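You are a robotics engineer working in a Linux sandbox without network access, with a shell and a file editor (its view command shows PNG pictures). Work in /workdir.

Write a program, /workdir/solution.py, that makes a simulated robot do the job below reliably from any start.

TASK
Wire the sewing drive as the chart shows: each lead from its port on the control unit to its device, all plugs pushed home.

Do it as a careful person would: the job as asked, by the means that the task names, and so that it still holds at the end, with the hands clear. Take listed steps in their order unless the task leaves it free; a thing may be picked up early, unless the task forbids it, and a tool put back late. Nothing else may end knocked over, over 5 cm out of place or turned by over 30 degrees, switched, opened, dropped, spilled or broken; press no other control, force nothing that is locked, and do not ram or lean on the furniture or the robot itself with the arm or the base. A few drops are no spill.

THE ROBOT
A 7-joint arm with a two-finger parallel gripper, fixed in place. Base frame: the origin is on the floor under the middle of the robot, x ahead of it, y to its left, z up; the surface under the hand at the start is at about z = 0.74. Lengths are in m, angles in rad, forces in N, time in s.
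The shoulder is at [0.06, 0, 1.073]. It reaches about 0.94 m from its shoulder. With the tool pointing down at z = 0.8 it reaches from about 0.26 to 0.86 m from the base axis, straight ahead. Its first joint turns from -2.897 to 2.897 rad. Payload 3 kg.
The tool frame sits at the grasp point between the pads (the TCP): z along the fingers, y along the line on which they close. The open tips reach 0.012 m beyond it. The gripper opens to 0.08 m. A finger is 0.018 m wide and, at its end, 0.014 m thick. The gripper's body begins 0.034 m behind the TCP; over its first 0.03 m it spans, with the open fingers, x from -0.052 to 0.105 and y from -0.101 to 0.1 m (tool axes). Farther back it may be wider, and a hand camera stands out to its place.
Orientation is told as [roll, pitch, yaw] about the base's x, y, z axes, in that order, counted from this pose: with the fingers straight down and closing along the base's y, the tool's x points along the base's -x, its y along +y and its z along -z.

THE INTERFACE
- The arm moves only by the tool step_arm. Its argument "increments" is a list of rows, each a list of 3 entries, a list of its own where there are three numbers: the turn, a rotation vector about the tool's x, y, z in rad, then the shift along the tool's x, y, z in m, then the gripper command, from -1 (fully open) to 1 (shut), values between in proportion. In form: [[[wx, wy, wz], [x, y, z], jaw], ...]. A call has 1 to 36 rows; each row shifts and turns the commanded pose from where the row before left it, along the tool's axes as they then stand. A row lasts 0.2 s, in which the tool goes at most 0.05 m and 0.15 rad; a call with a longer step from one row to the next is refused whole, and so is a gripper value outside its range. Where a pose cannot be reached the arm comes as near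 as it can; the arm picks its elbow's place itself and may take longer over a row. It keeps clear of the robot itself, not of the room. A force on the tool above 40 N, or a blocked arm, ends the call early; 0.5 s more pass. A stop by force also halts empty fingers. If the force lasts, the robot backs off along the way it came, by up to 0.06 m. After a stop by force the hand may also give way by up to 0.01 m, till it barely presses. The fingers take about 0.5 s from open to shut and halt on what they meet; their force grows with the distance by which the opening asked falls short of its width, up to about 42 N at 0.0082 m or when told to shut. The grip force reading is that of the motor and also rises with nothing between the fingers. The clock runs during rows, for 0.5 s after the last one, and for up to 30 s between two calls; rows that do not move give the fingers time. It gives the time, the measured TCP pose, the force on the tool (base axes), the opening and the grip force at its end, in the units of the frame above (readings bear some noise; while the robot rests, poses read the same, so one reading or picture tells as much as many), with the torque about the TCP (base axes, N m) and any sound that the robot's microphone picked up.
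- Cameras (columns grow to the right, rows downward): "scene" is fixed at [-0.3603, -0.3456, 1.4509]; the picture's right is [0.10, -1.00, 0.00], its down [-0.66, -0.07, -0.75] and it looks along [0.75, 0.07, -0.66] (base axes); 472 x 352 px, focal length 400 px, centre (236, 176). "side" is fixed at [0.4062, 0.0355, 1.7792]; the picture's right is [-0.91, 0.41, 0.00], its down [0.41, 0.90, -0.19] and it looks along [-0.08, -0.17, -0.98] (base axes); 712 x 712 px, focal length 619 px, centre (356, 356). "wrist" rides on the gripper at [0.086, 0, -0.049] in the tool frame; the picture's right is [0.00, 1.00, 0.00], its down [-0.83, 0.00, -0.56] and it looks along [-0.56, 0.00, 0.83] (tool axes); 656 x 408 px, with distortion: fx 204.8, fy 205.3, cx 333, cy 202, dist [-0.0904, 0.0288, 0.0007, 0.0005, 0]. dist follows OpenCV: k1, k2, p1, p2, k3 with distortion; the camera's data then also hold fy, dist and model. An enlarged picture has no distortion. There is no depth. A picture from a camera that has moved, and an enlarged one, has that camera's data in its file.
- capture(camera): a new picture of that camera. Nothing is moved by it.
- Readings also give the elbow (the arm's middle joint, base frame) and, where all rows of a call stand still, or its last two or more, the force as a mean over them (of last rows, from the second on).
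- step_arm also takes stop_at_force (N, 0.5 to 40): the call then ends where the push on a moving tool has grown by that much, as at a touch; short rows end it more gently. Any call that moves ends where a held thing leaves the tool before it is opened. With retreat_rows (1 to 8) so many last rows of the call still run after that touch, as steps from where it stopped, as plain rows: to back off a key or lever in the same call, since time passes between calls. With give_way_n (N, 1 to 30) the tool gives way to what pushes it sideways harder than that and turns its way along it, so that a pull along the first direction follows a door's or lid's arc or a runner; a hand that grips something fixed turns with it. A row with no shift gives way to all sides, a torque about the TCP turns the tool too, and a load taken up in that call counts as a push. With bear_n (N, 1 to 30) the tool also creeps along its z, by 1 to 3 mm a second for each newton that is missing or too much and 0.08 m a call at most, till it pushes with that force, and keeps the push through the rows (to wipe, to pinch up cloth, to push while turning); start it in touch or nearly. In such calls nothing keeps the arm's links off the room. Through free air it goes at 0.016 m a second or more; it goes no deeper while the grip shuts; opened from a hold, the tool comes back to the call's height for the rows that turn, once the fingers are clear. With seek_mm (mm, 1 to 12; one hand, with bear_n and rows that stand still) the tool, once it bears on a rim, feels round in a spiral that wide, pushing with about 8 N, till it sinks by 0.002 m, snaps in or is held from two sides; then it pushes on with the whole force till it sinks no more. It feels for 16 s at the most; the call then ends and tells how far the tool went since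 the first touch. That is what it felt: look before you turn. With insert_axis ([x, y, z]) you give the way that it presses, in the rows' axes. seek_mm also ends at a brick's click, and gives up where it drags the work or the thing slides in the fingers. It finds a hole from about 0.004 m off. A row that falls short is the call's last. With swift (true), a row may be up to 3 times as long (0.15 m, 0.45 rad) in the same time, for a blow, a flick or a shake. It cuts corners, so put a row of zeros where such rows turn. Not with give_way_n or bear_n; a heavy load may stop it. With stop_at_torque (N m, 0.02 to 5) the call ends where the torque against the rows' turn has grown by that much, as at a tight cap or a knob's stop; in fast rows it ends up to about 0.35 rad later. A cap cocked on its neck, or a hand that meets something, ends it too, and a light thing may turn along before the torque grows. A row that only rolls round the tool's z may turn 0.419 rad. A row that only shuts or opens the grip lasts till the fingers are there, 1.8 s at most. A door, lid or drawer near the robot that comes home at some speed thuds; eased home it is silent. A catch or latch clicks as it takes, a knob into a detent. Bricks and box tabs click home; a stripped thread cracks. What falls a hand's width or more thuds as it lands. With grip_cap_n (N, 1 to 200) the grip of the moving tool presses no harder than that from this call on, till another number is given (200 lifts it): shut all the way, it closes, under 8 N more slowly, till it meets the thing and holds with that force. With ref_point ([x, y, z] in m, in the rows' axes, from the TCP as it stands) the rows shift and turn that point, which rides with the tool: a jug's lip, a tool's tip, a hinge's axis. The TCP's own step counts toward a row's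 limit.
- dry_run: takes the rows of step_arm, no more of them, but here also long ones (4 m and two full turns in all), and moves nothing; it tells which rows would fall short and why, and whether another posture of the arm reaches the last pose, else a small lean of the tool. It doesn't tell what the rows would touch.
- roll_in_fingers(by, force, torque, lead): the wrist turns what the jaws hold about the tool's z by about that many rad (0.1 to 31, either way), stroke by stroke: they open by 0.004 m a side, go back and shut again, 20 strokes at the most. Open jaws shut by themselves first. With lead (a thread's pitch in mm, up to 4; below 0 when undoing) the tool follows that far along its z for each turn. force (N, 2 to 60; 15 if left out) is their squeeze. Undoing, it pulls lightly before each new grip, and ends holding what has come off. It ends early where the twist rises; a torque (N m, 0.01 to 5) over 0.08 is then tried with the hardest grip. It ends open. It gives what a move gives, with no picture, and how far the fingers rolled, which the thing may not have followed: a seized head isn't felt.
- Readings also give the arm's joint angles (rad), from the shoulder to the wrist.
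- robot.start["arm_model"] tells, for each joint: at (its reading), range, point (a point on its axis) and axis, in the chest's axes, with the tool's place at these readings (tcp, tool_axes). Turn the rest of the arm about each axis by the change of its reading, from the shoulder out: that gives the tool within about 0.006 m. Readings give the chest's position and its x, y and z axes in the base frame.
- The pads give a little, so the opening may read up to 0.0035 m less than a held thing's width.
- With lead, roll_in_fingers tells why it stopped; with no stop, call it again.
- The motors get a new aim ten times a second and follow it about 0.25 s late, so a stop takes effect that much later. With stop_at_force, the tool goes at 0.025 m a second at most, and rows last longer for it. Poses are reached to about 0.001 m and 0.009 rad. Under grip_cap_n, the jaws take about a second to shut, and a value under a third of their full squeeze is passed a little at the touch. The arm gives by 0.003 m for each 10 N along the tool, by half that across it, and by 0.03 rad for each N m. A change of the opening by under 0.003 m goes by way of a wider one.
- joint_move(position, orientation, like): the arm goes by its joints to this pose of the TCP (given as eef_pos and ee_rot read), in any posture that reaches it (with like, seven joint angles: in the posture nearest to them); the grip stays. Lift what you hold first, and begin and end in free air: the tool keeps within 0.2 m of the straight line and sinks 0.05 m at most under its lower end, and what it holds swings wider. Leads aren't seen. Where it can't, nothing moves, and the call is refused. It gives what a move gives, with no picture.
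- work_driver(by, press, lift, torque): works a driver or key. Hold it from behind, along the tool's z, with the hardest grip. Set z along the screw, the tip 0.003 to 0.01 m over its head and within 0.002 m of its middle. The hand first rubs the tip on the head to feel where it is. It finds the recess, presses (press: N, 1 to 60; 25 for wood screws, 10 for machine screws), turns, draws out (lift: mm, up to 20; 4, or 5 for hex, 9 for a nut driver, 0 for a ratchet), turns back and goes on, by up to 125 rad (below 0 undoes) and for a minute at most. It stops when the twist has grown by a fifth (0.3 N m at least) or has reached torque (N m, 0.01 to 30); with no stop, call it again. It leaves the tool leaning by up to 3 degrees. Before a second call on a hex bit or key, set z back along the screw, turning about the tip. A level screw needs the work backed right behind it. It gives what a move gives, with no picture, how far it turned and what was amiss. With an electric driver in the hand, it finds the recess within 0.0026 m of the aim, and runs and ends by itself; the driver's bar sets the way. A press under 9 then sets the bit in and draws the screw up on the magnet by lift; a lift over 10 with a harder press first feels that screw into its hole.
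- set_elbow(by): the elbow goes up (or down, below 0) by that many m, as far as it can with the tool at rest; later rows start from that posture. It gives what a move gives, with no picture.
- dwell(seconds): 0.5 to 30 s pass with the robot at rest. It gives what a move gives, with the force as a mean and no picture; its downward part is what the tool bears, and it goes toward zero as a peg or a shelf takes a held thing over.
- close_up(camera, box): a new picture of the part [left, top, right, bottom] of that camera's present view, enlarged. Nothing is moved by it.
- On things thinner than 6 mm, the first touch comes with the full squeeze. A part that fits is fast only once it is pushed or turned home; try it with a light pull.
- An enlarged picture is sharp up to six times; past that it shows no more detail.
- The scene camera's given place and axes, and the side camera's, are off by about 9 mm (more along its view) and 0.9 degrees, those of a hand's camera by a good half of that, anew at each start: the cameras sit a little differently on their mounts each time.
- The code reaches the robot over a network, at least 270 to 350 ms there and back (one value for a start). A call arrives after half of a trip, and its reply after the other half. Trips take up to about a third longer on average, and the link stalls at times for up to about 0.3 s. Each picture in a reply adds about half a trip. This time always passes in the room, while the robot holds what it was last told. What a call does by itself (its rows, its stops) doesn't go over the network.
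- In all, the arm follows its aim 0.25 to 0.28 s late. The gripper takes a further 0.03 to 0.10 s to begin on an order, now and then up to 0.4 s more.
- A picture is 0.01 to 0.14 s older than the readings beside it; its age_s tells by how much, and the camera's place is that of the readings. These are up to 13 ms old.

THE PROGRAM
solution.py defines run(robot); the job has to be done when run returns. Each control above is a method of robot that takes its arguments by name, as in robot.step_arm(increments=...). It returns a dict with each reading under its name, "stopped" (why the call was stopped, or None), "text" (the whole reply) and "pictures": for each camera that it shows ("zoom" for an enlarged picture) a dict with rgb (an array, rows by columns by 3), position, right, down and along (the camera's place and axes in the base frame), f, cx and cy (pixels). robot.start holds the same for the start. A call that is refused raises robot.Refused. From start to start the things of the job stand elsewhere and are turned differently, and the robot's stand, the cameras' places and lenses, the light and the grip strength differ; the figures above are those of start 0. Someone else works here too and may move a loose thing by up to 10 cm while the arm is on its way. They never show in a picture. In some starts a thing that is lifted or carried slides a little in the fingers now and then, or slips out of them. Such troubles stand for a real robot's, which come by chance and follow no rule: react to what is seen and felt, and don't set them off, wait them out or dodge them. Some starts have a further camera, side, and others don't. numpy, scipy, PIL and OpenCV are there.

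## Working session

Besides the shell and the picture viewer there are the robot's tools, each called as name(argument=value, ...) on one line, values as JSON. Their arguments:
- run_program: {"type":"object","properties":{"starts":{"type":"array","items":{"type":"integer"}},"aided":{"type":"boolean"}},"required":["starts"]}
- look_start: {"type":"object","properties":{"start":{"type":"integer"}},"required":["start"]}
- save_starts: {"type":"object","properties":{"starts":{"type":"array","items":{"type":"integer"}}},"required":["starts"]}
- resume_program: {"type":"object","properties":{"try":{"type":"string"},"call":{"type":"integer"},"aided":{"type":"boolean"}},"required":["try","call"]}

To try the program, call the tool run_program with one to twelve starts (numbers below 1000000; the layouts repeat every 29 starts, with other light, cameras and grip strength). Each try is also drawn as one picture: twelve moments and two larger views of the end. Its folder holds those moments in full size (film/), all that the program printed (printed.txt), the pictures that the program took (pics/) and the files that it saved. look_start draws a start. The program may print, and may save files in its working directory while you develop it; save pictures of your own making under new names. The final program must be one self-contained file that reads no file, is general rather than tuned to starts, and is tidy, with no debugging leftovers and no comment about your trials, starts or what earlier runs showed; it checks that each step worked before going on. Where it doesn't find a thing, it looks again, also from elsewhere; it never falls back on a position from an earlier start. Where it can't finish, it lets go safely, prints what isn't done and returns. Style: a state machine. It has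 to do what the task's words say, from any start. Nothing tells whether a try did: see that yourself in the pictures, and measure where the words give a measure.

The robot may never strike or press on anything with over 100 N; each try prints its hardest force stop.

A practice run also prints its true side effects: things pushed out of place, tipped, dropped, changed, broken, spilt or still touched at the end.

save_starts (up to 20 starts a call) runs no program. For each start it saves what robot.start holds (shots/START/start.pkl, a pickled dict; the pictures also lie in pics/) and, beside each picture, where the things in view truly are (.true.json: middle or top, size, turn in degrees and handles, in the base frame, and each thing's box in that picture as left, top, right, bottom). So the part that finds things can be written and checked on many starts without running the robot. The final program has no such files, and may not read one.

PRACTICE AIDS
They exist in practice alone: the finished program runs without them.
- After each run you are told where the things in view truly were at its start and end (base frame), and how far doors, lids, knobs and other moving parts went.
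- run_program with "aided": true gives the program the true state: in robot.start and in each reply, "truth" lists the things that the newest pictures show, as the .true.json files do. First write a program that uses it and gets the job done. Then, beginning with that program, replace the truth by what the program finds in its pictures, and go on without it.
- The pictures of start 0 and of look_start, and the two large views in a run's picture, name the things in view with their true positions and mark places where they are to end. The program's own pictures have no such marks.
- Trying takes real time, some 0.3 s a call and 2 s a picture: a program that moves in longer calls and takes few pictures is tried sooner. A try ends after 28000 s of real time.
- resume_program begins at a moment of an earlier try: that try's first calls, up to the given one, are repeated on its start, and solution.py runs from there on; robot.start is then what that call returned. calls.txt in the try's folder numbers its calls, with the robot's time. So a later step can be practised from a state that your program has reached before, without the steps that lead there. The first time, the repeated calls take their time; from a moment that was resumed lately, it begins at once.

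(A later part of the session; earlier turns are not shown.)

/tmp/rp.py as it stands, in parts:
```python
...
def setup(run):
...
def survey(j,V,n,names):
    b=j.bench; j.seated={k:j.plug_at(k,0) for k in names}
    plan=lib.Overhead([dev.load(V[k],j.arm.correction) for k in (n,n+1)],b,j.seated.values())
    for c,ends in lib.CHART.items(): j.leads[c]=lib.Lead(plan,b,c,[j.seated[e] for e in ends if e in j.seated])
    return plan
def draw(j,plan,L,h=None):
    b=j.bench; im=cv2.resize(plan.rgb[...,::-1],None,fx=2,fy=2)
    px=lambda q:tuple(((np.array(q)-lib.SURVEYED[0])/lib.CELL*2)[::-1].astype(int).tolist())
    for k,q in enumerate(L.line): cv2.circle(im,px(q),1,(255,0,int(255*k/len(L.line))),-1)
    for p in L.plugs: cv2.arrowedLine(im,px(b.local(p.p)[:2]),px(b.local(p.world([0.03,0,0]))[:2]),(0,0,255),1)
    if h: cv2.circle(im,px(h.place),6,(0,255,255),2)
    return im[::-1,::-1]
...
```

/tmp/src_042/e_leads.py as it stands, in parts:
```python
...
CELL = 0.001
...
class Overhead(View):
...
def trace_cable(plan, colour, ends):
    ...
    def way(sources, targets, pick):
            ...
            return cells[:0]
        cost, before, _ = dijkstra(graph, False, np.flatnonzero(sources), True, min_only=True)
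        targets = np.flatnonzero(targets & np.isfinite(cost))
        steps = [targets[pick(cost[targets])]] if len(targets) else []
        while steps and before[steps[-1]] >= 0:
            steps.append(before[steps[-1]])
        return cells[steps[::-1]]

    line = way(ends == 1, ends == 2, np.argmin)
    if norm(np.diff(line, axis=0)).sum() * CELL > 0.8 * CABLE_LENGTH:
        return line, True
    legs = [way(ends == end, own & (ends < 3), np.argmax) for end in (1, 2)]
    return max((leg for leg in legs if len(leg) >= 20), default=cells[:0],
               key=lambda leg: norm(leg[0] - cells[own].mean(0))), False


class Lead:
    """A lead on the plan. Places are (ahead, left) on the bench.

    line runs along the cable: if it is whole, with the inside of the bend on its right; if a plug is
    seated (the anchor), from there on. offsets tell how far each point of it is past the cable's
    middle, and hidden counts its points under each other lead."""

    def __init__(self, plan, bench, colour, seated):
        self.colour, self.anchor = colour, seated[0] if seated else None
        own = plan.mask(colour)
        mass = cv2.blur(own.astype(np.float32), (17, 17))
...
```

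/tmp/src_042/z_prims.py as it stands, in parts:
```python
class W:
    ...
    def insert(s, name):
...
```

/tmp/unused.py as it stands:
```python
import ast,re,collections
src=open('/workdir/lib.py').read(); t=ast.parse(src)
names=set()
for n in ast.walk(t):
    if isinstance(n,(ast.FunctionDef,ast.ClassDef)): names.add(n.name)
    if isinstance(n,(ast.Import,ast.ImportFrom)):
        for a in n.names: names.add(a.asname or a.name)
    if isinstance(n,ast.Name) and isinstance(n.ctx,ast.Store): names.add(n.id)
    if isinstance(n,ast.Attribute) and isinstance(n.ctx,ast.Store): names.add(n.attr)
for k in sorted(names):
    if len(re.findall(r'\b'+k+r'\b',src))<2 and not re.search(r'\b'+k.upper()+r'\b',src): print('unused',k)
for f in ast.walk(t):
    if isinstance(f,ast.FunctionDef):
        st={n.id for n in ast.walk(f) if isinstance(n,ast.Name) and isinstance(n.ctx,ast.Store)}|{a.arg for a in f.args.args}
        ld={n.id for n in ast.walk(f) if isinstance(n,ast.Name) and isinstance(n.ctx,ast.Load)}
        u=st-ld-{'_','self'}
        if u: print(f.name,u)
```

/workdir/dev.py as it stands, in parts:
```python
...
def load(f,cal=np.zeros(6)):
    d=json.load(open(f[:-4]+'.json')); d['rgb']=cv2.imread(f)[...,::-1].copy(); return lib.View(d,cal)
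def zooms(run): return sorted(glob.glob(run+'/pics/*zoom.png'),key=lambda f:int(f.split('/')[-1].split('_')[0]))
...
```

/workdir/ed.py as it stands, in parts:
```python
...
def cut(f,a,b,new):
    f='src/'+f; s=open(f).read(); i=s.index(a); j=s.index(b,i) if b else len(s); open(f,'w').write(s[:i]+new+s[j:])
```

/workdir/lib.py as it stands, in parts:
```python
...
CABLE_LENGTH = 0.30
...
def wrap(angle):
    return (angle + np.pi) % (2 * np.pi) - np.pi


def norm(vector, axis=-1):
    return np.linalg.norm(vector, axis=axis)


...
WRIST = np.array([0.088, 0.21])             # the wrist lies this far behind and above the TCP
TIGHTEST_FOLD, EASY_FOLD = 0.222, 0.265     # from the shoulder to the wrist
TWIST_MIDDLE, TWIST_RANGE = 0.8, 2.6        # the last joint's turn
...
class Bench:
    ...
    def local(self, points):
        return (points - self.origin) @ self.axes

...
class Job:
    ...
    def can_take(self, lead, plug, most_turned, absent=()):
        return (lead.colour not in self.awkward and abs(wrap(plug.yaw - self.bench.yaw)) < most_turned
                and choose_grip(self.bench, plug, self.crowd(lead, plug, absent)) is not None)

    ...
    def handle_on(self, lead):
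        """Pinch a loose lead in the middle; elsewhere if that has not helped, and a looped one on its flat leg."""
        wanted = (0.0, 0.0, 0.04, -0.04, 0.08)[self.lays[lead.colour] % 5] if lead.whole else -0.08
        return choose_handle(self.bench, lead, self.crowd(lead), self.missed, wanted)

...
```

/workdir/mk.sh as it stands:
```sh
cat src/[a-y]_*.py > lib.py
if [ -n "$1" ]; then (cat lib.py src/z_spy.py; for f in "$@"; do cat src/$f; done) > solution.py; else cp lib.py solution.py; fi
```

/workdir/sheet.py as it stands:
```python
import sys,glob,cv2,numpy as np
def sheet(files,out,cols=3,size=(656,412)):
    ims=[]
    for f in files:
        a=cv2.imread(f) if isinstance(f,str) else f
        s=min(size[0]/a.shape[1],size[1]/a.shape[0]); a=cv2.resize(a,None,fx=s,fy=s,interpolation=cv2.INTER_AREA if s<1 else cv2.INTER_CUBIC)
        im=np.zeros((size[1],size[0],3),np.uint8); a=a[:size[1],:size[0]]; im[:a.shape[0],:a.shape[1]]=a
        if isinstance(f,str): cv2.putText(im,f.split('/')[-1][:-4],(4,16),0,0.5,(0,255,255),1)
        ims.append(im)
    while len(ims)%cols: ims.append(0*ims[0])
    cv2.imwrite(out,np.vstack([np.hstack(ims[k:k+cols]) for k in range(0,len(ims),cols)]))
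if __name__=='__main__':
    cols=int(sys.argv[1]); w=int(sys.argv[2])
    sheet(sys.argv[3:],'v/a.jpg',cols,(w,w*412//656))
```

run_program(starts=[2015,2022,2023,2024,2025,2026,2027,2028,2029])

```text
start 2015: the program ran to its end; ended at 682 s after 380 calls; force stops 0; side effects: none; picture: runs/042_start2015/film.png
truly, at the start (base frame, m): green lead middle [0.337, 0.153, 0.743]; green plug middle [0.299, 0.26, 0.748], turned -16.0 degrees; green plug middle [0.425, 0.225, 0.748], turned -16.0 degrees; yellow lead middle [0.074, 0.417, 0.743]; yellow plug middle [0.056, 0.528, 0.748], turned -26.0 degrees; yellow plug middle [0.172, 0.47, 0.748], turned -26.0 degrees; red lead middle [0.406, 0.048, 0.743]; red plug middle [0.432, 0.158, 0.748], turned -48.0 degrees; red plug middle [0.519, 0.061, 0.748], turned -48.0 degrees; blue lead middle [0.244, 0.29, 0.743]; blue plug middle [0.232, 0.389, 0.748], turned -21.0 degrees; blue plug middle [0.353, 0.342, 0.748], turned -21.0 degrees; wiring chart middle [0.595, 0.542, 0.873], turned -61.0 degrees
truly, at the end (base frame, m): green lead middle [0.195, 0.436, 0.766]; green plug middle [0.177, 0.566, 0.776], turned -45.0 degrees; green plug middle [0.325, 0.418, 0.777], turned -45.0 degrees; yellow lead middle [0.36, 0.263, 0.764]; yellow plug middle [0.355, 0.386, 0.776], turned -45.0 degrees; yellow plug middle [0.483, 0.257, 0.776], turned -45.0 degrees; red lead middle [0.259, 0.369, 0.763]; red plug middle [0.248, 0.495, 0.776], turned -45.0 degrees; red plug middle [0.387, 0.356, 0.776], turned -45.0 degrees; blue lead middle [0.424, 0.205, 0.767]; blue plug middle [0.417, 0.324, 0.776], turned -45.0 degrees; blue plug middle [0.558, 0.183, 0.777], turned -45.0 degrees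; pink footbed middle [0.622, 0.021, 0.762], turned -45.0 degrees; heel strap middle [0.732, 0.109, 0.771], turned -45.0 degrees; cork midsole middle [0.686, -0.043, 0.766], turned -45.0 degrees; sole board middle [0.686, -0.042, 0.75], turned -45.0 degrees

start 2022: the program ran to its end; ended at 810 s after 446 calls; force stops 0; side effects: none; picture: runs/042_start2022/film.png
truly, at the start (base frame, m): green lead middle [0.275, -0.149, 0.745]; green plug middle [0.348, -0.242, 0.748], turned -173.0 degrees; green plug middle [0.222, -0.24, 0.748], turned -169.0 degrees; yellow lead middle [0.394, -0.05, 0.743]; yellow plug middle [0.497, -0.009, 0.748], turned -104.0 degrees; yellow plug middle [0.466, -0.135, 0.748], turned -104.0 degrees; red lead middle [0.081, -0.267, 0.742]; red plug middle [0.17, -0.336, 0.748], turned -163.0 degrees; red plug middle [0.046, -0.375, 0.748], turned -163.0 degrees; blue lead middle [0.277, -0.163, 0.743]; blue plug middle [0.39, -0.169, 0.748], turned -131.0 degrees; blue plug middle [0.299, -0.274, 0.748], turned -131.0 degrees
truly, at the end (base frame, m): green lead middle [0.404, -0.161, 0.762]; green plug middle [0.531, -0.142, 0.776], turned -135.0 degrees; green plug middle [0.383, -0.289, 0.776], turned -135.0 degrees; yellow lead middle [0.228, -0.325, 0.763]; yellow plug middle [0.35, -0.319, 0.776], turned -135.0 degrees; yellow plug middle [0.222, -0.448, 0.776], turned -135.0 degrees; red lead middle [0.334, -0.227, 0.758]; red plug middle [0.46, -0.212, 0.776], turned -135.0 degrees; red plug middle [0.321, -0.352, 0.776], turned -135.0 degrees; blue lead middle [0.163, -0.395, 0.766]; blue plug middle [0.288, -0.381, 0.777], turned -135.0 degrees; blue plug middle [0.148, -0.522,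 0.776], turned -135.0 degrees; pink footbed middle [-0.014, -0.587, 0.762], turned -135.0 degrees; heel strap middle [0.074, -0.696, 0.771], turned -135.0 degrees; cork midsole middle [-0.078, -0.651, 0.766], turned -135.0 degrees; sole board middle [-0.078, -0.651, 0.75], turned -135.0 degrees

start 2023: the program ran to its end; ended at 638 s after 356 calls; force stops 0; side effects: none; picture: runs/042_start2023/film.png
truly, at the start (base frame, m): green lead middle [0.317, 0.264, 0.743]; green plug middle [0.392, 0.348, 0.748], turned -77.0 degrees; green plug middle [0.422, 0.222, 0.748], turned -77.0 degrees; yellow lead middle [0.107, 0.474, 0.743]; yellow plug middle [0.132, 0.583, 0.748], turned -48.0 degrees; yellow plug middle [0.218, 0.486, 0.748], turned -48.0 degrees; red lead middle [0.441, 0.139, 0.743]; red plug middle [0.52, 0.22, 0.748], turned -79.0 degrees; red plug middle [0.544, 0.092, 0.748], turned -79.0 degrees; blue lead middle [0.248, 0.375, 0.743]; blue plug middle [0.266, 0.485, 0.748], turned -45.0 degrees; blue plug middle [0.358, 0.393, 0.748], turned -45.0 degrees; pink footbed middle [0.657, 0.057, 0.762], turned -45.0 degrees; cork midsole middle [0.721, -0.007, 0.766], turned -45.0 degrees; sole board middle [0.721, -0.007, 0.75], turned -45.0 degrees; heel strap middle [0.767, 0.145, 0.771], turned -45.0 degrees
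truly, at the end (base frame, m): green lead middle [0.23, 0.472, 0.766]; green plug middle [0.212, 0.601, 0.776], turned -45.0 degrees; green plug middle [0.36, 0.454, 0.776], turned -45.0 degrees; yellow lead middle [0.395, 0.298, 0.764]; yellow plug middle [0.39, 0.421, 0.776], turned -45.0 degrees; yellow plug middle [0.519, 0.292, 0.776], turned -45.0 degrees; red lead middle [0.295, 0.403, 0.762]; red plug middle [0.283, 0.531, 0.776], turned -45.0 degrees; red plug middle [0.422, 0.391, 0.776], turned -45.0 degrees; blue lead middle [0.466, 0.232, 0.766]; blue plug middle [0.452, 0.359, 0.776], turned -45.0 degrees; blue plug middle [0.593, 0.218, 0.776], turned -45.0 degrees; pink footbed middle [0.657, 0.057, 0.762], turned -45.0 degrees; heel strap middle [0.767, 0.145, 0.771], turned -45.0 degrees; cork midsole middle [0.721, -0.007, 0.766], turned -45.0 degrees; sole board middle [0.721, -0.007, 0.75], turned -45.0 degrees

start 2024: the program ran to its end; ended at 694 s after 387 calls; force stops 0; side effects: none; picture: runs/042_start2024/film.png
truly, at the start (base frame, m): green lead middle [0.358, 0.254, 0.743]; green plug middle [0.395, 0.361, 0.748], turned -55.0 degrees; green plug middle [0.472, 0.255, 0.748], turned -54.0 degrees; yellow lead middle [0.189, 0.521, 0.743]; yellow plug middle [0.252, 0.613, 0.748], turned -70.0 degrees; yellow plug middle [0.297, 0.491, 0.748], turned -70.0 degrees; red lead middle [0.479, 0.063, 0.743]; red plug middle [0.488, 0.175, 0.748], turned -40.0 degrees; red plug middle [0.588, 0.092, 0.748], turned -40.0 degrees; blue lead middle [0.287, 0.278, 0.744]; blue plug middle [0.314, 0.388, 0.748], turned -45.0 degrees; blue plug middle [0.395, 0.291, 0.748], turned -48.0 degrees; wiring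 chart middle [0.739, 0.526, 0.873], turned -53.0 degrees
truly, at the end (base frame, m): green lead middle [0.301, 0.401, 0.767]; green plug middle [0.283, 0.531, 0.776], turned -45.0 degrees; green plug middle [0.431, 0.383, 0.776], turned -45.0 degrees; yellow lead middle [0.466, 0.227, 0.765]; yellow plug middle [0.461, 0.35, 0.776], turned -45.0 degrees; yellow plug middle [0.589, 0.222, 0.776], turned -45.0 degrees; red lead middle [0.365, 0.332, 0.763]; red plug middle [0.354, 0.459, 0.776], turned -44.0 degrees; red plug middle [0.493, 0.321, 0.776], turned -45.0 degrees; blue lead middle [0.537, 0.161, 0.766]; blue plug middle [0.523, 0.288, 0.776], turned -45.0 degrees; blue plug middle [0.664, 0.148, 0.776], turned -45.0 degrees; pink footbed middle [0.728, -0.014, 0.762], turned -45.0 degrees; heel strap middle [0.838, 0.074, 0.771], turned -45.0 degrees; cork midsole middle [0.792, -0.078, 0.766], turned -45.0 degrees; sole board middle [0.792, -0.078, 0.75], turned -45.0 degrees

start 2025: the program ran to its end; ended at 792 s after 429 calls; force stops 0; side effects: none; picture: runs/042_start2025/film.png
truly, at the start (base frame, m): green lead middle [0.196, -0.195, 0.745]; green plug middle [0.301, -0.239, 0.748], turned -146.0 degrees; green plug middle [0.192, -0.307, 0.748], turned -147.0 degrees; yellow lead middle [0.378, -0.041, 0.743]; yellow plug middle [0.484, -0.077, 0.748], turned -144.0 degrees; yellow plug middle [0.378, -0.153, 0.748], turned -144.0 degrees; red lead middle [0.021, -0.378, 0.743]; red plug middle [0.134, -0.375, 0.748], turned -124.0 degrees; red plug middle [0.062, -0.484, 0.748], turned -123.0 degrees; blue lead middle [0.223, -0.184, 0.743]; blue plug middle [0.328, -0.205, 0.748], turned -139.0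 degrees; blue plug middle [0.237, -0.299, 0.748], turned -140.0 degrees; pink footbed middle [-0.05, -0.622, 0.762], turned -135.0 degrees; cork midsole middle [-0.113, -0.686, 0.766], turned -135.0 degrees; heel strap middle [0.039, -0.732, 0.771], turned -135.0 degrees; sole board middle [-0.113, -0.686, 0.75], turned -135.0 degrees
truly, at the end (base frame, m): green lead middle [0.365, -0.197, 0.762]; green plug middle [0.495, -0.177, 0.776], turned -135.0 degrees; green plug middle [0.347, -0.325, 0.776], turned -135.0 degrees; yellow lead middle [0.193, -0.36, 0.762]; yellow plug middle [0.315, -0.355, 0.776], turned -135.0 degrees; yellow plug middle [0.186, -0.483, 0.776], turned -135.0 degrees; red lead middle [0.299, -0.26, 0.759]; red plug middle [0.425, -0.248, 0.776], turned -135.0 degrees; red plug middle [0.285, -0.387, 0.776], turned -135.0 degrees; blue lead middle [0.128, -0.43, 0.763]; blue plug middle [0.253, -0.417, 0.776], turned -135.0 degrees; blue plug middle [0.112, -0.558, 0.776], turned -135.0 degrees; pink footbed middle [-0.05, -0.622, 0.762], turned -135.0 degrees; heel strap middle [0.039, -0.732, 0.771], turned -135.0 degrees; cork midsole middle [-0.113, -0.686, 0.766], turned -135.0 degrees; sole board middle [-0.113, -0.686, 0.75], turned -135.0 degrees

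start 2026: the program ran to its end; ended at 803 s after 420 calls; force stops 1, the hardest at 40 N; side effects: none; picture: runs/042_start2026/film.png
truly, at the start (base frame, m): green lead middle [0.171, -0.288, 0.743]; green plug middle [0.281, -0.314, 0.748], turned -138.0 degrees; green plug middle [0.185, -0.401, 0.748], turned -138.0 degrees; yellow lead middle [0.373, 0.012, 0.743]; yellow plug middle [0.475, -0.034, 0.748], turned -150.0 degrees; yellow plug middle [0.363, -0.099, 0.748], turned -150.0 degrees; red lead middle [0.108, -0.293, 0.744]; red plug middle [0.204, -0.351, 0.748], turned -157.0 degrees; red plug middle [0.085, -0.404, 0.748], turned -155.0 degrees; blue lead middle [0.307, -0.152, 0.743]; blue plug middle [0.421, -0.168, 0.748], turned -136.0 degrees; blue plug middle [0.327, -0.258, 0.748], turned -136.0 degrees; wiring chart middle [0.504, -0.538, 0.873], turned -151.0 degrees
truly, at the end (base frame, m): green lead middle [0.401, -0.159, 0.767]; green plug middle [0.531, -0.142, 0.776], turned -135.0 degrees; green plug middle [0.383, -0.289, 0.776], turned -135.0 degrees; yellow lead middle [0.228, -0.325, 0.761]; yellow plug middle [0.35, -0.319, 0.776], turned -135.0 degrees; yellow plug middle [0.222, -0.448, 0.776], turned -135.0 degrees; red lead middle [0.336, -0.224, 0.761]; red plug middle [0.46, -0.212, 0.776], turned -135.0 degrees; red plug middle [0.32, -0.352, 0.777], turned -135.0 degrees; blue lead middle [0.158, -0.399, 0.765]; blue plug middle [0.288, -0.382, 0.776], turned -135.0 degrees; blue plug middle [0.148, -0.522, 0.776], turned -135.0 degrees; pink footbed middle [-0.014, -0.587, 0.762], turned -135.0 degrees; heel strap middle [0.074, -0.696, 0.771], turned -135.0 degrees; cork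 midsole middle [-0.078, -0.651, 0.766], turned -135.0 degrees; sole board middle [-0.078, -0.651, 0.75], turned -135.0 degrees
GRASP_PLUG: something lies under the fingers

start 2027: the program ran to its end; ended at 676 s after 387 calls; force stops 0; side effects: none; picture: runs/042_start2027/film.png
truly, at the start (base frame, m): green lead middle [0.313, 0.22, 0.743]; green plug middle [0.352, 0.326, 0.748], turned -55.0 degrees; green plug middle [0.426, 0.219, 0.748], turned -55.0 degrees; yellow lead middle [0.109, 0.35, 0.744]; yellow plug middle [0.115, 0.461, 0.748], turned -38.0 degrees; yellow plug middle [0.217, 0.38, 0.748], turned -39.0 degrees; red lead middle [0.485, 0.021, 0.743]; red plug middle [0.464, 0.132, 0.748], turned -24.0 degrees; red plug middle [0.583, 0.078, 0.748], turned -24.0 degrees; blue lead middle [0.198, 0.31, 0.743]; blue plug middle [0.201, 0.421, 0.748], turned -39.0 degrees; blue plug middle [0.306, 0.342, 0.748], turned -36.0 degrees
truly, at the end (base frame, m): green lead middle [0.195, 0.436, 0.766]; green plug middle [0.177, 0.566, 0.776], turned -45.0 degrees; green plug middle [0.325, 0.418, 0.776], turned -45.0 degrees; yellow lead middle [0.36, 0.264, 0.763]; yellow plug middle [0.355, 0.386, 0.776], turned -45.0 degrees; yellow plug middle [0.483, 0.257, 0.776], turned -45.0 degrees; red lead middle [-0.027, 0.55, 0.751]; red plug middle [0.022, 0.637, 0.75], turned -56.0 degrees; red plug middle [-0.041, 0.591, 0.748], turned 59.0 degrees; blue lead middle [0.43, 0.197, 0.766]; blue plug middle [0.417, 0.324, 0.776], turned -45.0 degrees; blue plug middle [0.557, 0.183, 0.777], turned -45.0 degrees
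CHOOSE: a lead is out of sight or out of reach
CHOOSE: a lead is out of sight or out of reach
CHOOSE: a lead is out of sight or out of reach
CHOOSE: a lead is out of sight or out of reach
CHOOSE: a lead is out of sight or out of reach
CHOOSE: a lead is out of sight or out of reach
CHOOSE: a lead is out of sight or out of reach
CHOOSE: a lead is out of sight or out of reach
CHOOSE: a lead is out of sight or out of reach
CHOOSE: a lead is out of sight or out of reach
CHOOSE: a lead is out of sight or out of reach
CHOOSE: a lead is out of sight or out of reach
CHOOSE: a lead is out of sight or out of reach
CHOOSE: a lead is out of sight or out of reach
CHOOSE: a lead is out of sight or out of reach
CHOOSE: a lead is out of sight or out of reach
CHOOSE: a lead is out of sight or out of reach
CHOOSE: a lead is out of sight or out of reach
CHOOSE: a lead is out of sight or out of reach
CHOOSE: a lead is out of sight or out of reach
CHOOSE: a lead is out of sight or out of reach
Not done: the red lead is not plugged into C.
Not done: the red lead is not plugged into motor.

start 2028: the program ran to its end; ended at 618 s after 346 calls; force stops 0; side effects: none; picture: runs/042_start2028/film.png
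truly, at the start (base frame, m): green lead middle [0.281, 0.23, 0.743]; green plug middle [0.302, 0.341, 0.748], turned -46.0 degrees; green plug middle [0.393, 0.248, 0.748], turned -46.0 degrees; yellow lead middle [0.128, 0.34, 0.744]; yellow plug middle [0.097, 0.447, 0.748], turned -20.0 degrees; yellow plug middle [0.22, 0.404, 0.748], turned -19.0 degrees; red lead middle [0.393, 0.068, 0.743]; red plug middle [0.387, 0.18, 0.748], turned -32.0 degrees; red plug middle [0.497, 0.112, 0.748], turned -32.0 degrees; blue lead middle [0.193, 0.361, 0.743]; blue plug middle [0.188, 0.472, 0.748], turned -33.0 degrees; blue plug middle [0.297, 0.402, 0.748], turned -33.0 degrees
truly, at the end (base frame, m): green lead middle [0.16, 0.473, 0.763]; green plug middle [0.142, 0.601, 0.776], turned -45.0 degrees; green plug middle [0.289, 0.454, 0.776], turned -45.0 degrees; yellow lead middle [0.325, 0.299, 0.764]; yellow plug middle [0.319, 0.421, 0.776], turned -45.0 degrees; yellow plug middle [0.448, 0.292, 0.776], turned -45.0 degrees; red lead middle [0.225, 0.404, 0.76]; red plug middle [0.212, 0.531, 0.776], turned -45.0 degrees; red plug middle [0.351, 0.392, 0.776], turned -45.0 degrees; blue lead middle [0.395, 0.232, 0.766]; blue plug middle [0.382, 0.359, 0.776], turned -45.0 degrees; blue plug middle [0.522, 0.218, 0.776], turned -45.0 degrees; pink footbed middle [0.587, 0.057, 0.762], turned -45.0 degrees; heel strap middle [0.696, 0.145, 0.771], turned -45.0 degrees; cork midsole middle [0.651, -0.007, 0.766], turned -45.0 degrees; sole board middle [0.651, -0.007, 0.75], turned -45.0 degrees

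start 2029: the program ran to its end; ended at 693 s after 384 calls; force stops 0; side effects: none; picture: runs/042_start2029/film.png
truly, at the start (base frame, m): green lead middle [0.348, 0.252, 0.743]; green plug middle [0.316, 0.361, 0.748], turned -19.0 degrees; green plug middle [0.439, 0.319, 0.748], turned -19.0 degrees; yellow lead middle [0.123, 0.429, 0.743]; yellow plug middle [0.107, 0.54, 0.748], turned -27.0 degrees; yellow plug middle [0.222, 0.481, 0.748], turned -27.0 degrees; red lead middle [0.474, 0.126, 0.743]; red plug middle [0.546, 0.214, 0.748], turned -75.0 degrees; red plug middle [0.58, 0.088, 0.748], turned -75.0 degrees; blue lead middle [0.286, 0.331, 0.744]; blue plug middle [0.312, 0.44, 0.748], turned -49.0 degrees; blue plug middle [0.397, 0.342, 0.748], turned -49.0 degrees; pink footbed middle [0.693, 0.021, 0.762], turned -45.0 degrees; cork midsole middle [0.757, -0.043, 0.766], turned -45.0 degrees; heel strap middle [0.802, 0.109, 0.771], turned -45.0 degrees; sole board middle [0.757, -0.042, 0.75], turned -45.0 degrees
truly, at the end (base frame, m): green lead middle [0.266, 0.436, 0.766]; green plug middle [0.248, 0.566, 0.776], turned -45.0 degrees; green plug middle [0.396, 0.418, 0.776], turned -45.0 degrees; yellow lead middle [0.431, 0.263, 0.764]; yellow plug middle [0.425, 0.386, 0.776], turned -45.0 degrees; yellow plug middle [0.554, 0.257, 0.776], turned -45.0 degrees; red lead middle [0.33, 0.368, 0.762]; red plug middle [0.318, 0.495, 0.776], turned -44.0 degrees; red plug middle [0.458, 0.356, 0.776], turned -45.0 degrees; blue lead middle [0.502, 0.197, 0.766]; blue plug middle [0.488, 0.324, 0.776], turned -45.0 degrees; blue plug middle [0.628, 0.183, 0.776], turned -45.0 degrees; pink footbed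 middle [0.693, 0.021, 0.762], turned -45.0 degrees; heel strap middle [0.802, 0.109, 0.771], turned -45.0 degrees; cork midsole middle [0.757, -0.043, 0.766], turned -45.0 degrees; sole board middle [0.757, -0.042, 0.75], turned -45.0 degrees
```

```bash
cd /workdir; cat > /tmp/rp2.py <<'E'
import sys; sys.path.insert(0,'/tmp')
from rp import *
from sheet import sheet
j,V=setup('runs/042_start2027'); b=j.bench
print('shoulder',b.local(lib.SHOULDER).round(3))
W={n:dev.load(f,j.arm.correction) for n,f in V.items()}
pairs=[n for n in sorted(W) if n+1 in W and b.local(W[n].p)[2]>0.35]
print(pairs[:24]); ims=[]
for n in pairs[:5]+pairs[-1:]:
    plan=survey(j,V,n,[]); L=j.leads['red']; h=j.handle_on(L)
    print(n,[((b.local(p.p)[:2]*1e3).round().tolist(),round(np.degrees(lib.wrap(p.yaw-b.yaw))),j.can_take(L,p,3.2)) for p in L.plugs],'len',len(L.line)*2,L.whole,h and (h.place.round(3),round(np.degrees(h.yaw)),round(h.offset,3)))
    im=draw(j,plan,L,h).copy(); cv2.putText(im,str(n),(4,700),0,2,(0,255,255),3); ims.append(im)
sheet(ims,'v/a.jpg',2,(720,296))
E
python3 /tmp/rp2.py
```

```text
shoulder [-0.497 -0.042  0.333]
[24, 51, 75, 99, 125, 149, 173, 203, 227, 254, 276, 305, 311, 318, 324, 330, 336, 343, 349, 355, 362, 368, 374, 380]
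24 [([-118.0, -236.0], 20, True), ([-72.0, -358.0], 20, False)] len 282 True (array([-0.221, -0.344]), 106, np.float64(0.0))
51 [([-118.0, -236.0], 20, True), ([-72.0, -357.0], 20, False)] len 280 True (array([-0.221, -0.343]), 106, np.float64(-0.0))
75 [([-118.0, -236.0], 20, True), ([-72.0, -358.0], 20, False)] len 282 True (array([-0.222, -0.342]), 105, np.float64(0.001))
99 [([-118.0, -236.0], 20, True), ([-72.0, -358.0], 20, False)] len 280 True (array([-0.221, -0.343]), 106, np.float64(-0.0))
125 [([-73.0, 438.0], -20, False), ([-149.0, 445.0], 100, False)] len 34 False None
430 [([-73.0, 438.0], -19, False), ([-148.0, 445.0], 99, False)] len 36 False None
```

View /workdir/v/a.jpg

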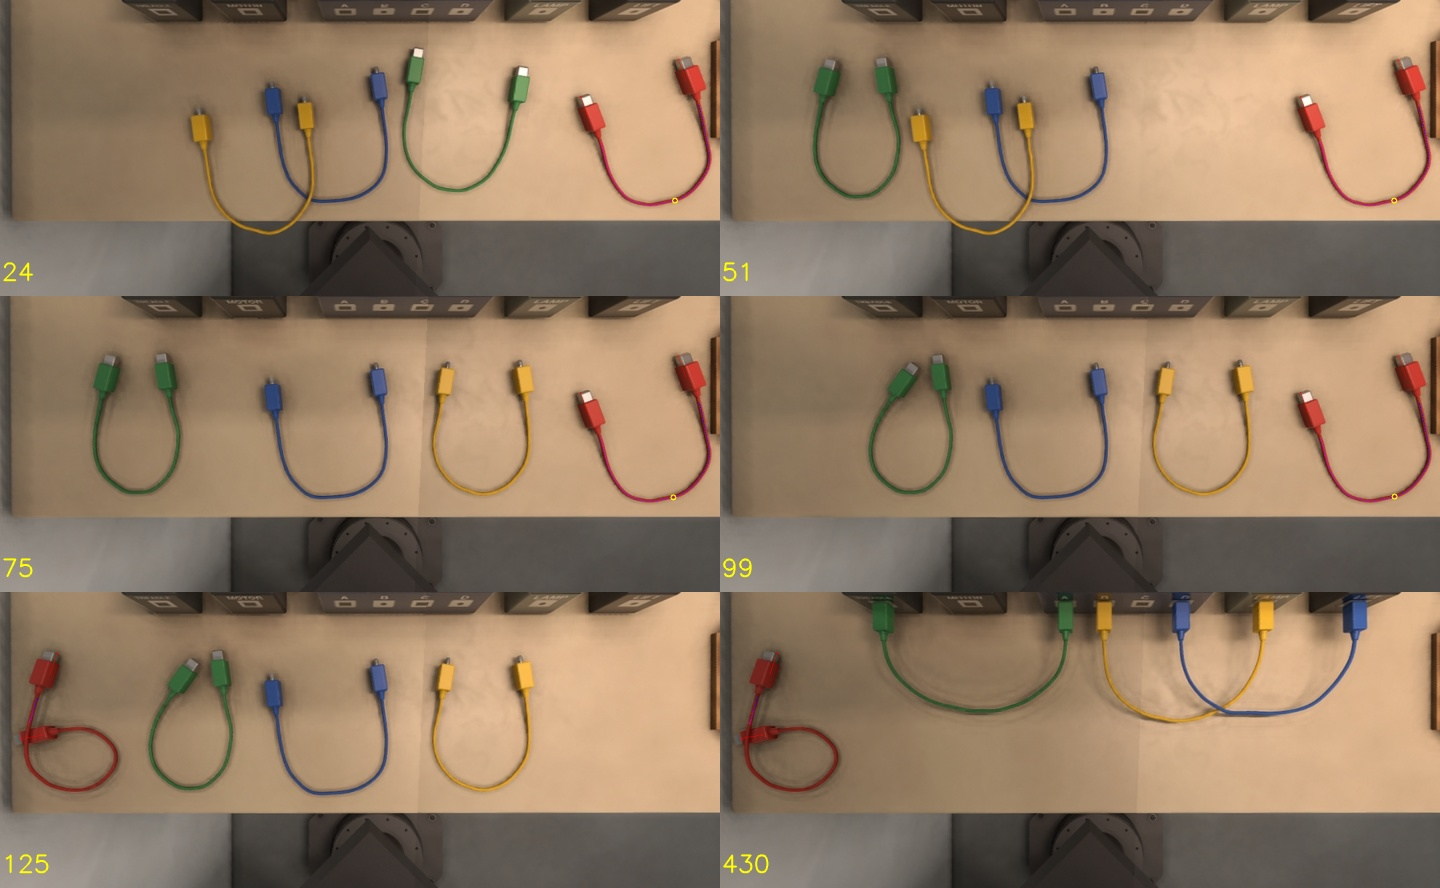

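```bash
cd /workdir; cat > /tmp/e1.py <<'E'
from ed import *
cut('e_leads.py','    line = way(ends == 1, ends == 2, np.argmin)','\n\nclass Lead','''    def length(line):
        return norm(np.diff(line, axis=0)).sum() * CELL

    line = way(ends == 1, ends == 2, np.argmin)
    if length(line) > 0.8 * CABLE_LENGTH:
        return line, True
    legs = [way(ends == end, own & (ends < 3), np.argmax) for end in (1, 2)]
    return max((leg for leg in legs if len(leg) >= 20), default=cells[:0],
               key=lambda leg: (min(length(leg), 0.4 * CABLE_LENGTH), norm(leg[0] - cells[own].mean(0)))), False
''')
E
PYTHONPATH=. python3 /tmp/e1.py; sh mk.sh; python3 /tmp/rp2.py | tail -2; cat src/z_res.py; sed -n 100,116p runs/042_start2027/calls.txt | tr '\n' ';'; echo; grep -v 'step_arm$\|close_up$\|joint_move$' runs/042_start2026/calls.txt | head -3; python3 - <<'E'
import glob,cv2,dev
from sheet import sheet
z=dev.zooms('runs/042_start2026'); ims=[]
for f in z[-32:-8]:
    im=cv2.imread(f); cv2.putText(im,f.split('/')[-1].split('_')[0],(4,36),0,1.4,(0,255,255),3); ims.append(im)
sheet(ims,'v/b.jpg',6,(250,157))
E
```

```text
125 [([-73.0, 438.0], -20, False), ([-149.0, 445.0], 100, False)] len 244 False (array([-0.165,  0.359]), -150, np.float64(-0.08))
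430 [([-73.0, 438.0], -19, False), ([-148.0, 445.0], 99, False)] len 244 False (array([-0.165,  0.358]), -152, np.float64(-0.08))

TABLE=[(1191.7, [0.0038590387817027485, 0.0056669145546511136, 0.004069218246966323, -0.002669457312315875, 0.0034962640278784433, -0.000667053330829587], {'A': ([0.4636143850911629, -0.22969490655571634, 0.7762493872294661], -0.7903526500600054), 'B': ([0.4323479217604333, -0.26065307624948447, 0.7762493872294661], -0.7903526500600054), 'C': ([0.4010814584297037, -0.29161124594325255, 0.7762493872294661], -0.7903526500600054), 'D': ([0.36981499509897414, -0.3225694156370207, 0.7762493872294661], -0.7903526500600054), 'treadle': ([0.6113595883700942, -0.08189010535488103, 0.7762493872294661], -0.7840739875671523), 'motor': ([0.5403585029034471, -0.15208718068730076, 0.7762493872294661], -0.7908151438534902), 'lamp': ([0.30419785903693686, -0.3894944694714819, 0.7762493872294661], -0.7881215192966764), 'lift': ([0.22958172496078819, -0.4633578721167977, 0.7762493872294661], -0.7916546657833953)}, [216.0, 190.0, 157.0], [])]
class R(Dev):
    def find_ports(j):
        t,cal,S,col,seated=min(TABLE,key=lambda r:abs(r[0]-j.robot.start['time']+0.5))
        j.arm.correction=np.array(cal); j.sockets={n:Socket(np.array(p),y) for n,(p,y) in S.items()}
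        j.bench=Bench(j.sockets); j.bench.colour=np.array(col)
        for n in seated: j.seated[n]=j.plug_at(n,0.0)
        j.arm.plan_opening(j.arm.width); j.goal=len(seated)+1 if seated else 0
        return State.RECOVER
    def choose(j):
        r=Job.choose(j)
        if r is State.GRASP_PLUG and j.target and len(j.seated)>=j.goal: print('READY',j.carries); return State.DONE
        return r
    def finish(j): j.let_go()
def run(robot):
    global JOB
    JOB=R(Spy(robot))
    try: JOB.run()
    except Exception: log(traceback.format_exc()); raise
    log('END',len(JOB.seated),'troubles',JOB.troubles,'calls',JOB.robot.n)
R.choose=lambda j: State.DONE
100 221.8 s joint_move;101 223.7 s step_arm;102 224.0 s close_up;103 226.5 s step_arm;104 229.0 s step_arm;105 230.2 s step_arm;106 231.3 s step_arm;107 233.8 s step_arm;108 238.1 s step_arm;109 239.8 s joint_move;110 244.3 s step_arm;111 246.0 s joint_move;112 251.1 s step_arm;113 253.6 s step_arm;114 255.1 s step_arm;115 256.7 s step_arm;116 258.9 s step_arm;
```

View /workdir/v/b.jpg

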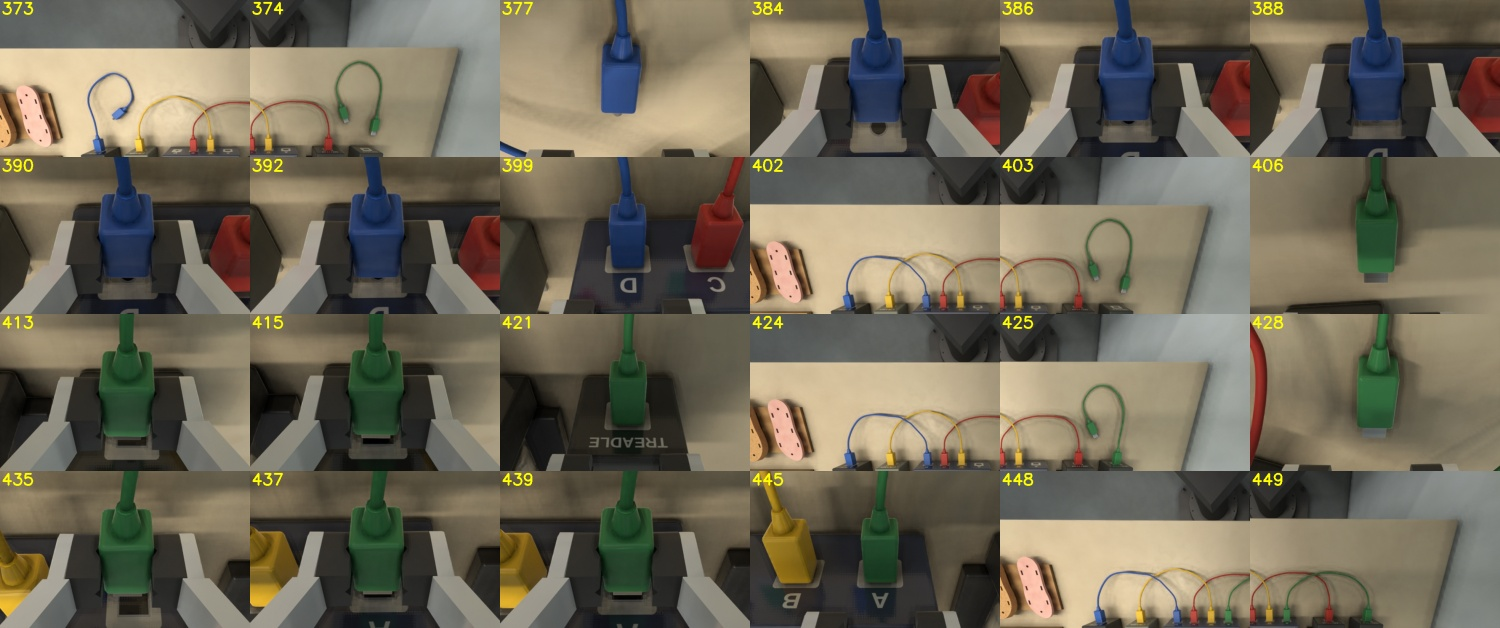

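```bash
cd /workdir && sh mk.sh && python3 /tmp/unused.py; awk 'length>120' lib.py | wc -l; wc -l solution.py; cmp solution.py v/clean_042.py; diff solution.py v/clean_042.py
```

```text
0
1554 solution.py
solution.py v/clean_042.py differ: byte 34272, line 737
737,739d736
<     def length(line):
<         return norm(np.diff(line, axis=0)).sum() * CELL
< 
741c738
<     if length(line) > 0.8 * CABLE_LENGTH:
---
>     if norm(np.diff(line, axis=0)).sum() * CELL > 0.8 * CABLE_LENGTH:
745c742
<                key=lambda leg: (min(length(leg), 0.4 * CABLE_LENGTH), norm(leg[0] - cells[own].mean(0)))), False
---
>                key=lambda leg: norm(leg[0] - cells[own].mean(0))), False
```

run_program(starts=[2027,2030])

```text
start 2027: the program ran to its end; ended at 654 s after 362 calls; force stops 0; side effects: none; picture: runs/043_start2027/film.png
truly, at the start (base frame, m): green lead middle [0.313, 0.22, 0.743]; green plug middle [0.352, 0.326, 0.748], turned -55.0 degrees; green plug middle [0.426, 0.219, 0.748], turned -55.0 degrees; yellow lead middle [0.109, 0.35, 0.744]; yellow plug middle [0.115, 0.461, 0.748], turned -38.0 degrees; yellow plug middle [0.217, 0.38, 0.748], turned -39.0 degrees; red lead middle [0.485, 0.021, 0.743]; red plug middle [0.464, 0.132, 0.748], turned -24.0 degrees; red plug middle [0.583, 0.078, 0.748], turned -24.0 degrees; blue lead middle [0.198, 0.31, 0.743]; blue plug middle [0.201, 0.421, 0.748], turned -39.0 degrees; blue plug middle [0.306, 0.342, 0.748], turned -36.0 degrees
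truly, at the end (base frame, m): green lead middle [0.196, 0.437, 0.764]; green plug middle [0.177, 0.566, 0.776], turned -45.0 degrees; green plug middle [0.325, 0.418, 0.776], turned -45.0 degrees; yellow lead middle [0.36, 0.263, 0.765]; yellow plug middle [0.355, 0.386, 0.776], turned -45.0 degrees; yellow plug middle [0.483, 0.257, 0.776], turned -45.0 degrees; red lead middle [0.26, 0.368, 0.761]; red plug middle [0.248, 0.495, 0.776], turned -44.0 degrees; red plug middle [0.387, 0.356, 0.776], turned -45.0 degrees; blue lead middle [0.43, 0.197, 0.766]; blue plug middle [0.417, 0.324, 0.776], turned -45.0 degrees; blue plug middle [0.558, 0.183, 0.776], turned -46.0 degrees; pink footbed middle [0.622, 0.021, 0.762], turned -45.0 degrees; heel strap middle [0.732, 0.109, 0.771], turned -45.0 degrees; cork midsole middle [0.686, -0.043, 0.766], turned -45.0 degrees; sole board middle [0.686, -0.042, 0.75], turned -45.0 degrees

start 2030: the program ran to its end; ended at 641 s after 360 calls; force stops 0; side effects: none; picture: runs/043_start2030/film.png
truly, at the start (base frame, m): green lead middle [0.211, -0.243, 0.743]; green plug middle [0.317, -0.207, 0.748], turned -106.0 degrees; green plug middle [0.281, -0.331, 0.748], turned -106.0 degrees; yellow lead middle [0.423, -0.004, 0.743]; yellow plug middle [0.53, -0.038, 0.748], turned -144.0 degrees; yellow plug middle [0.425, -0.115, 0.748], turned -144.0 degrees; red lead middle [0.037, -0.31, 0.741]; red plug middle [0.143, -0.274, 0.748], turned -106.0 degrees; red plug middle [0.107, -0.399, 0.748], turned -106.0 degrees; blue lead middle [0.367, -0.049, 0.744]; blue plug middle [0.469, -0.097, 0.748], turned -150.0 degrees; blue plug middle [0.354, -0.16, 0.748], turned -151.0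 degrees
truly, at the end (base frame, m): green lead middle [0.472, -0.089, 0.767]; green plug middle [0.601, -0.071, 0.776], turned -135.0 degrees; green plug middle [0.454, -0.219, 0.776], turned -135.0 degrees; yellow lead middle [0.298, -0.255, 0.765]; yellow plug middle [0.421, -0.249, 0.776], turned -135.0 degrees; yellow plug middle [0.293, -0.377, 0.776], turned -135.0 degrees; red lead middle [0.403, -0.153, 0.764]; red plug middle [0.53, -0.142, 0.776], turned -135.0 degrees; red plug middle [0.391, -0.281, 0.776], turned -135.0 degrees; blue lead middle [0.232, -0.324, 0.766]; blue plug middle [0.359, -0.311, 0.776], turned -135.0 degrees; blue plug middle [0.218, -0.451, 0.776], turned -136.0 degrees; pink footbed middle [0.057, -0.516, 0.762], turned -135.0 degrees; heel strap middle [0.145, -0.626, 0.771], turned -135.0 degrees; cork midsole middle [-0.007, -0.58, 0.766], turned -135.0 degrees; sole board middle [-0.007, -0.58, 0.75], turned -135.0 degrees
```

```bash
cd /workdir && cp solution.py v/clean_043.py && cat runs/043_start2027/printed.txt; echo ---; cat runs/043_start2030/printed.txt
```

```text
---
```

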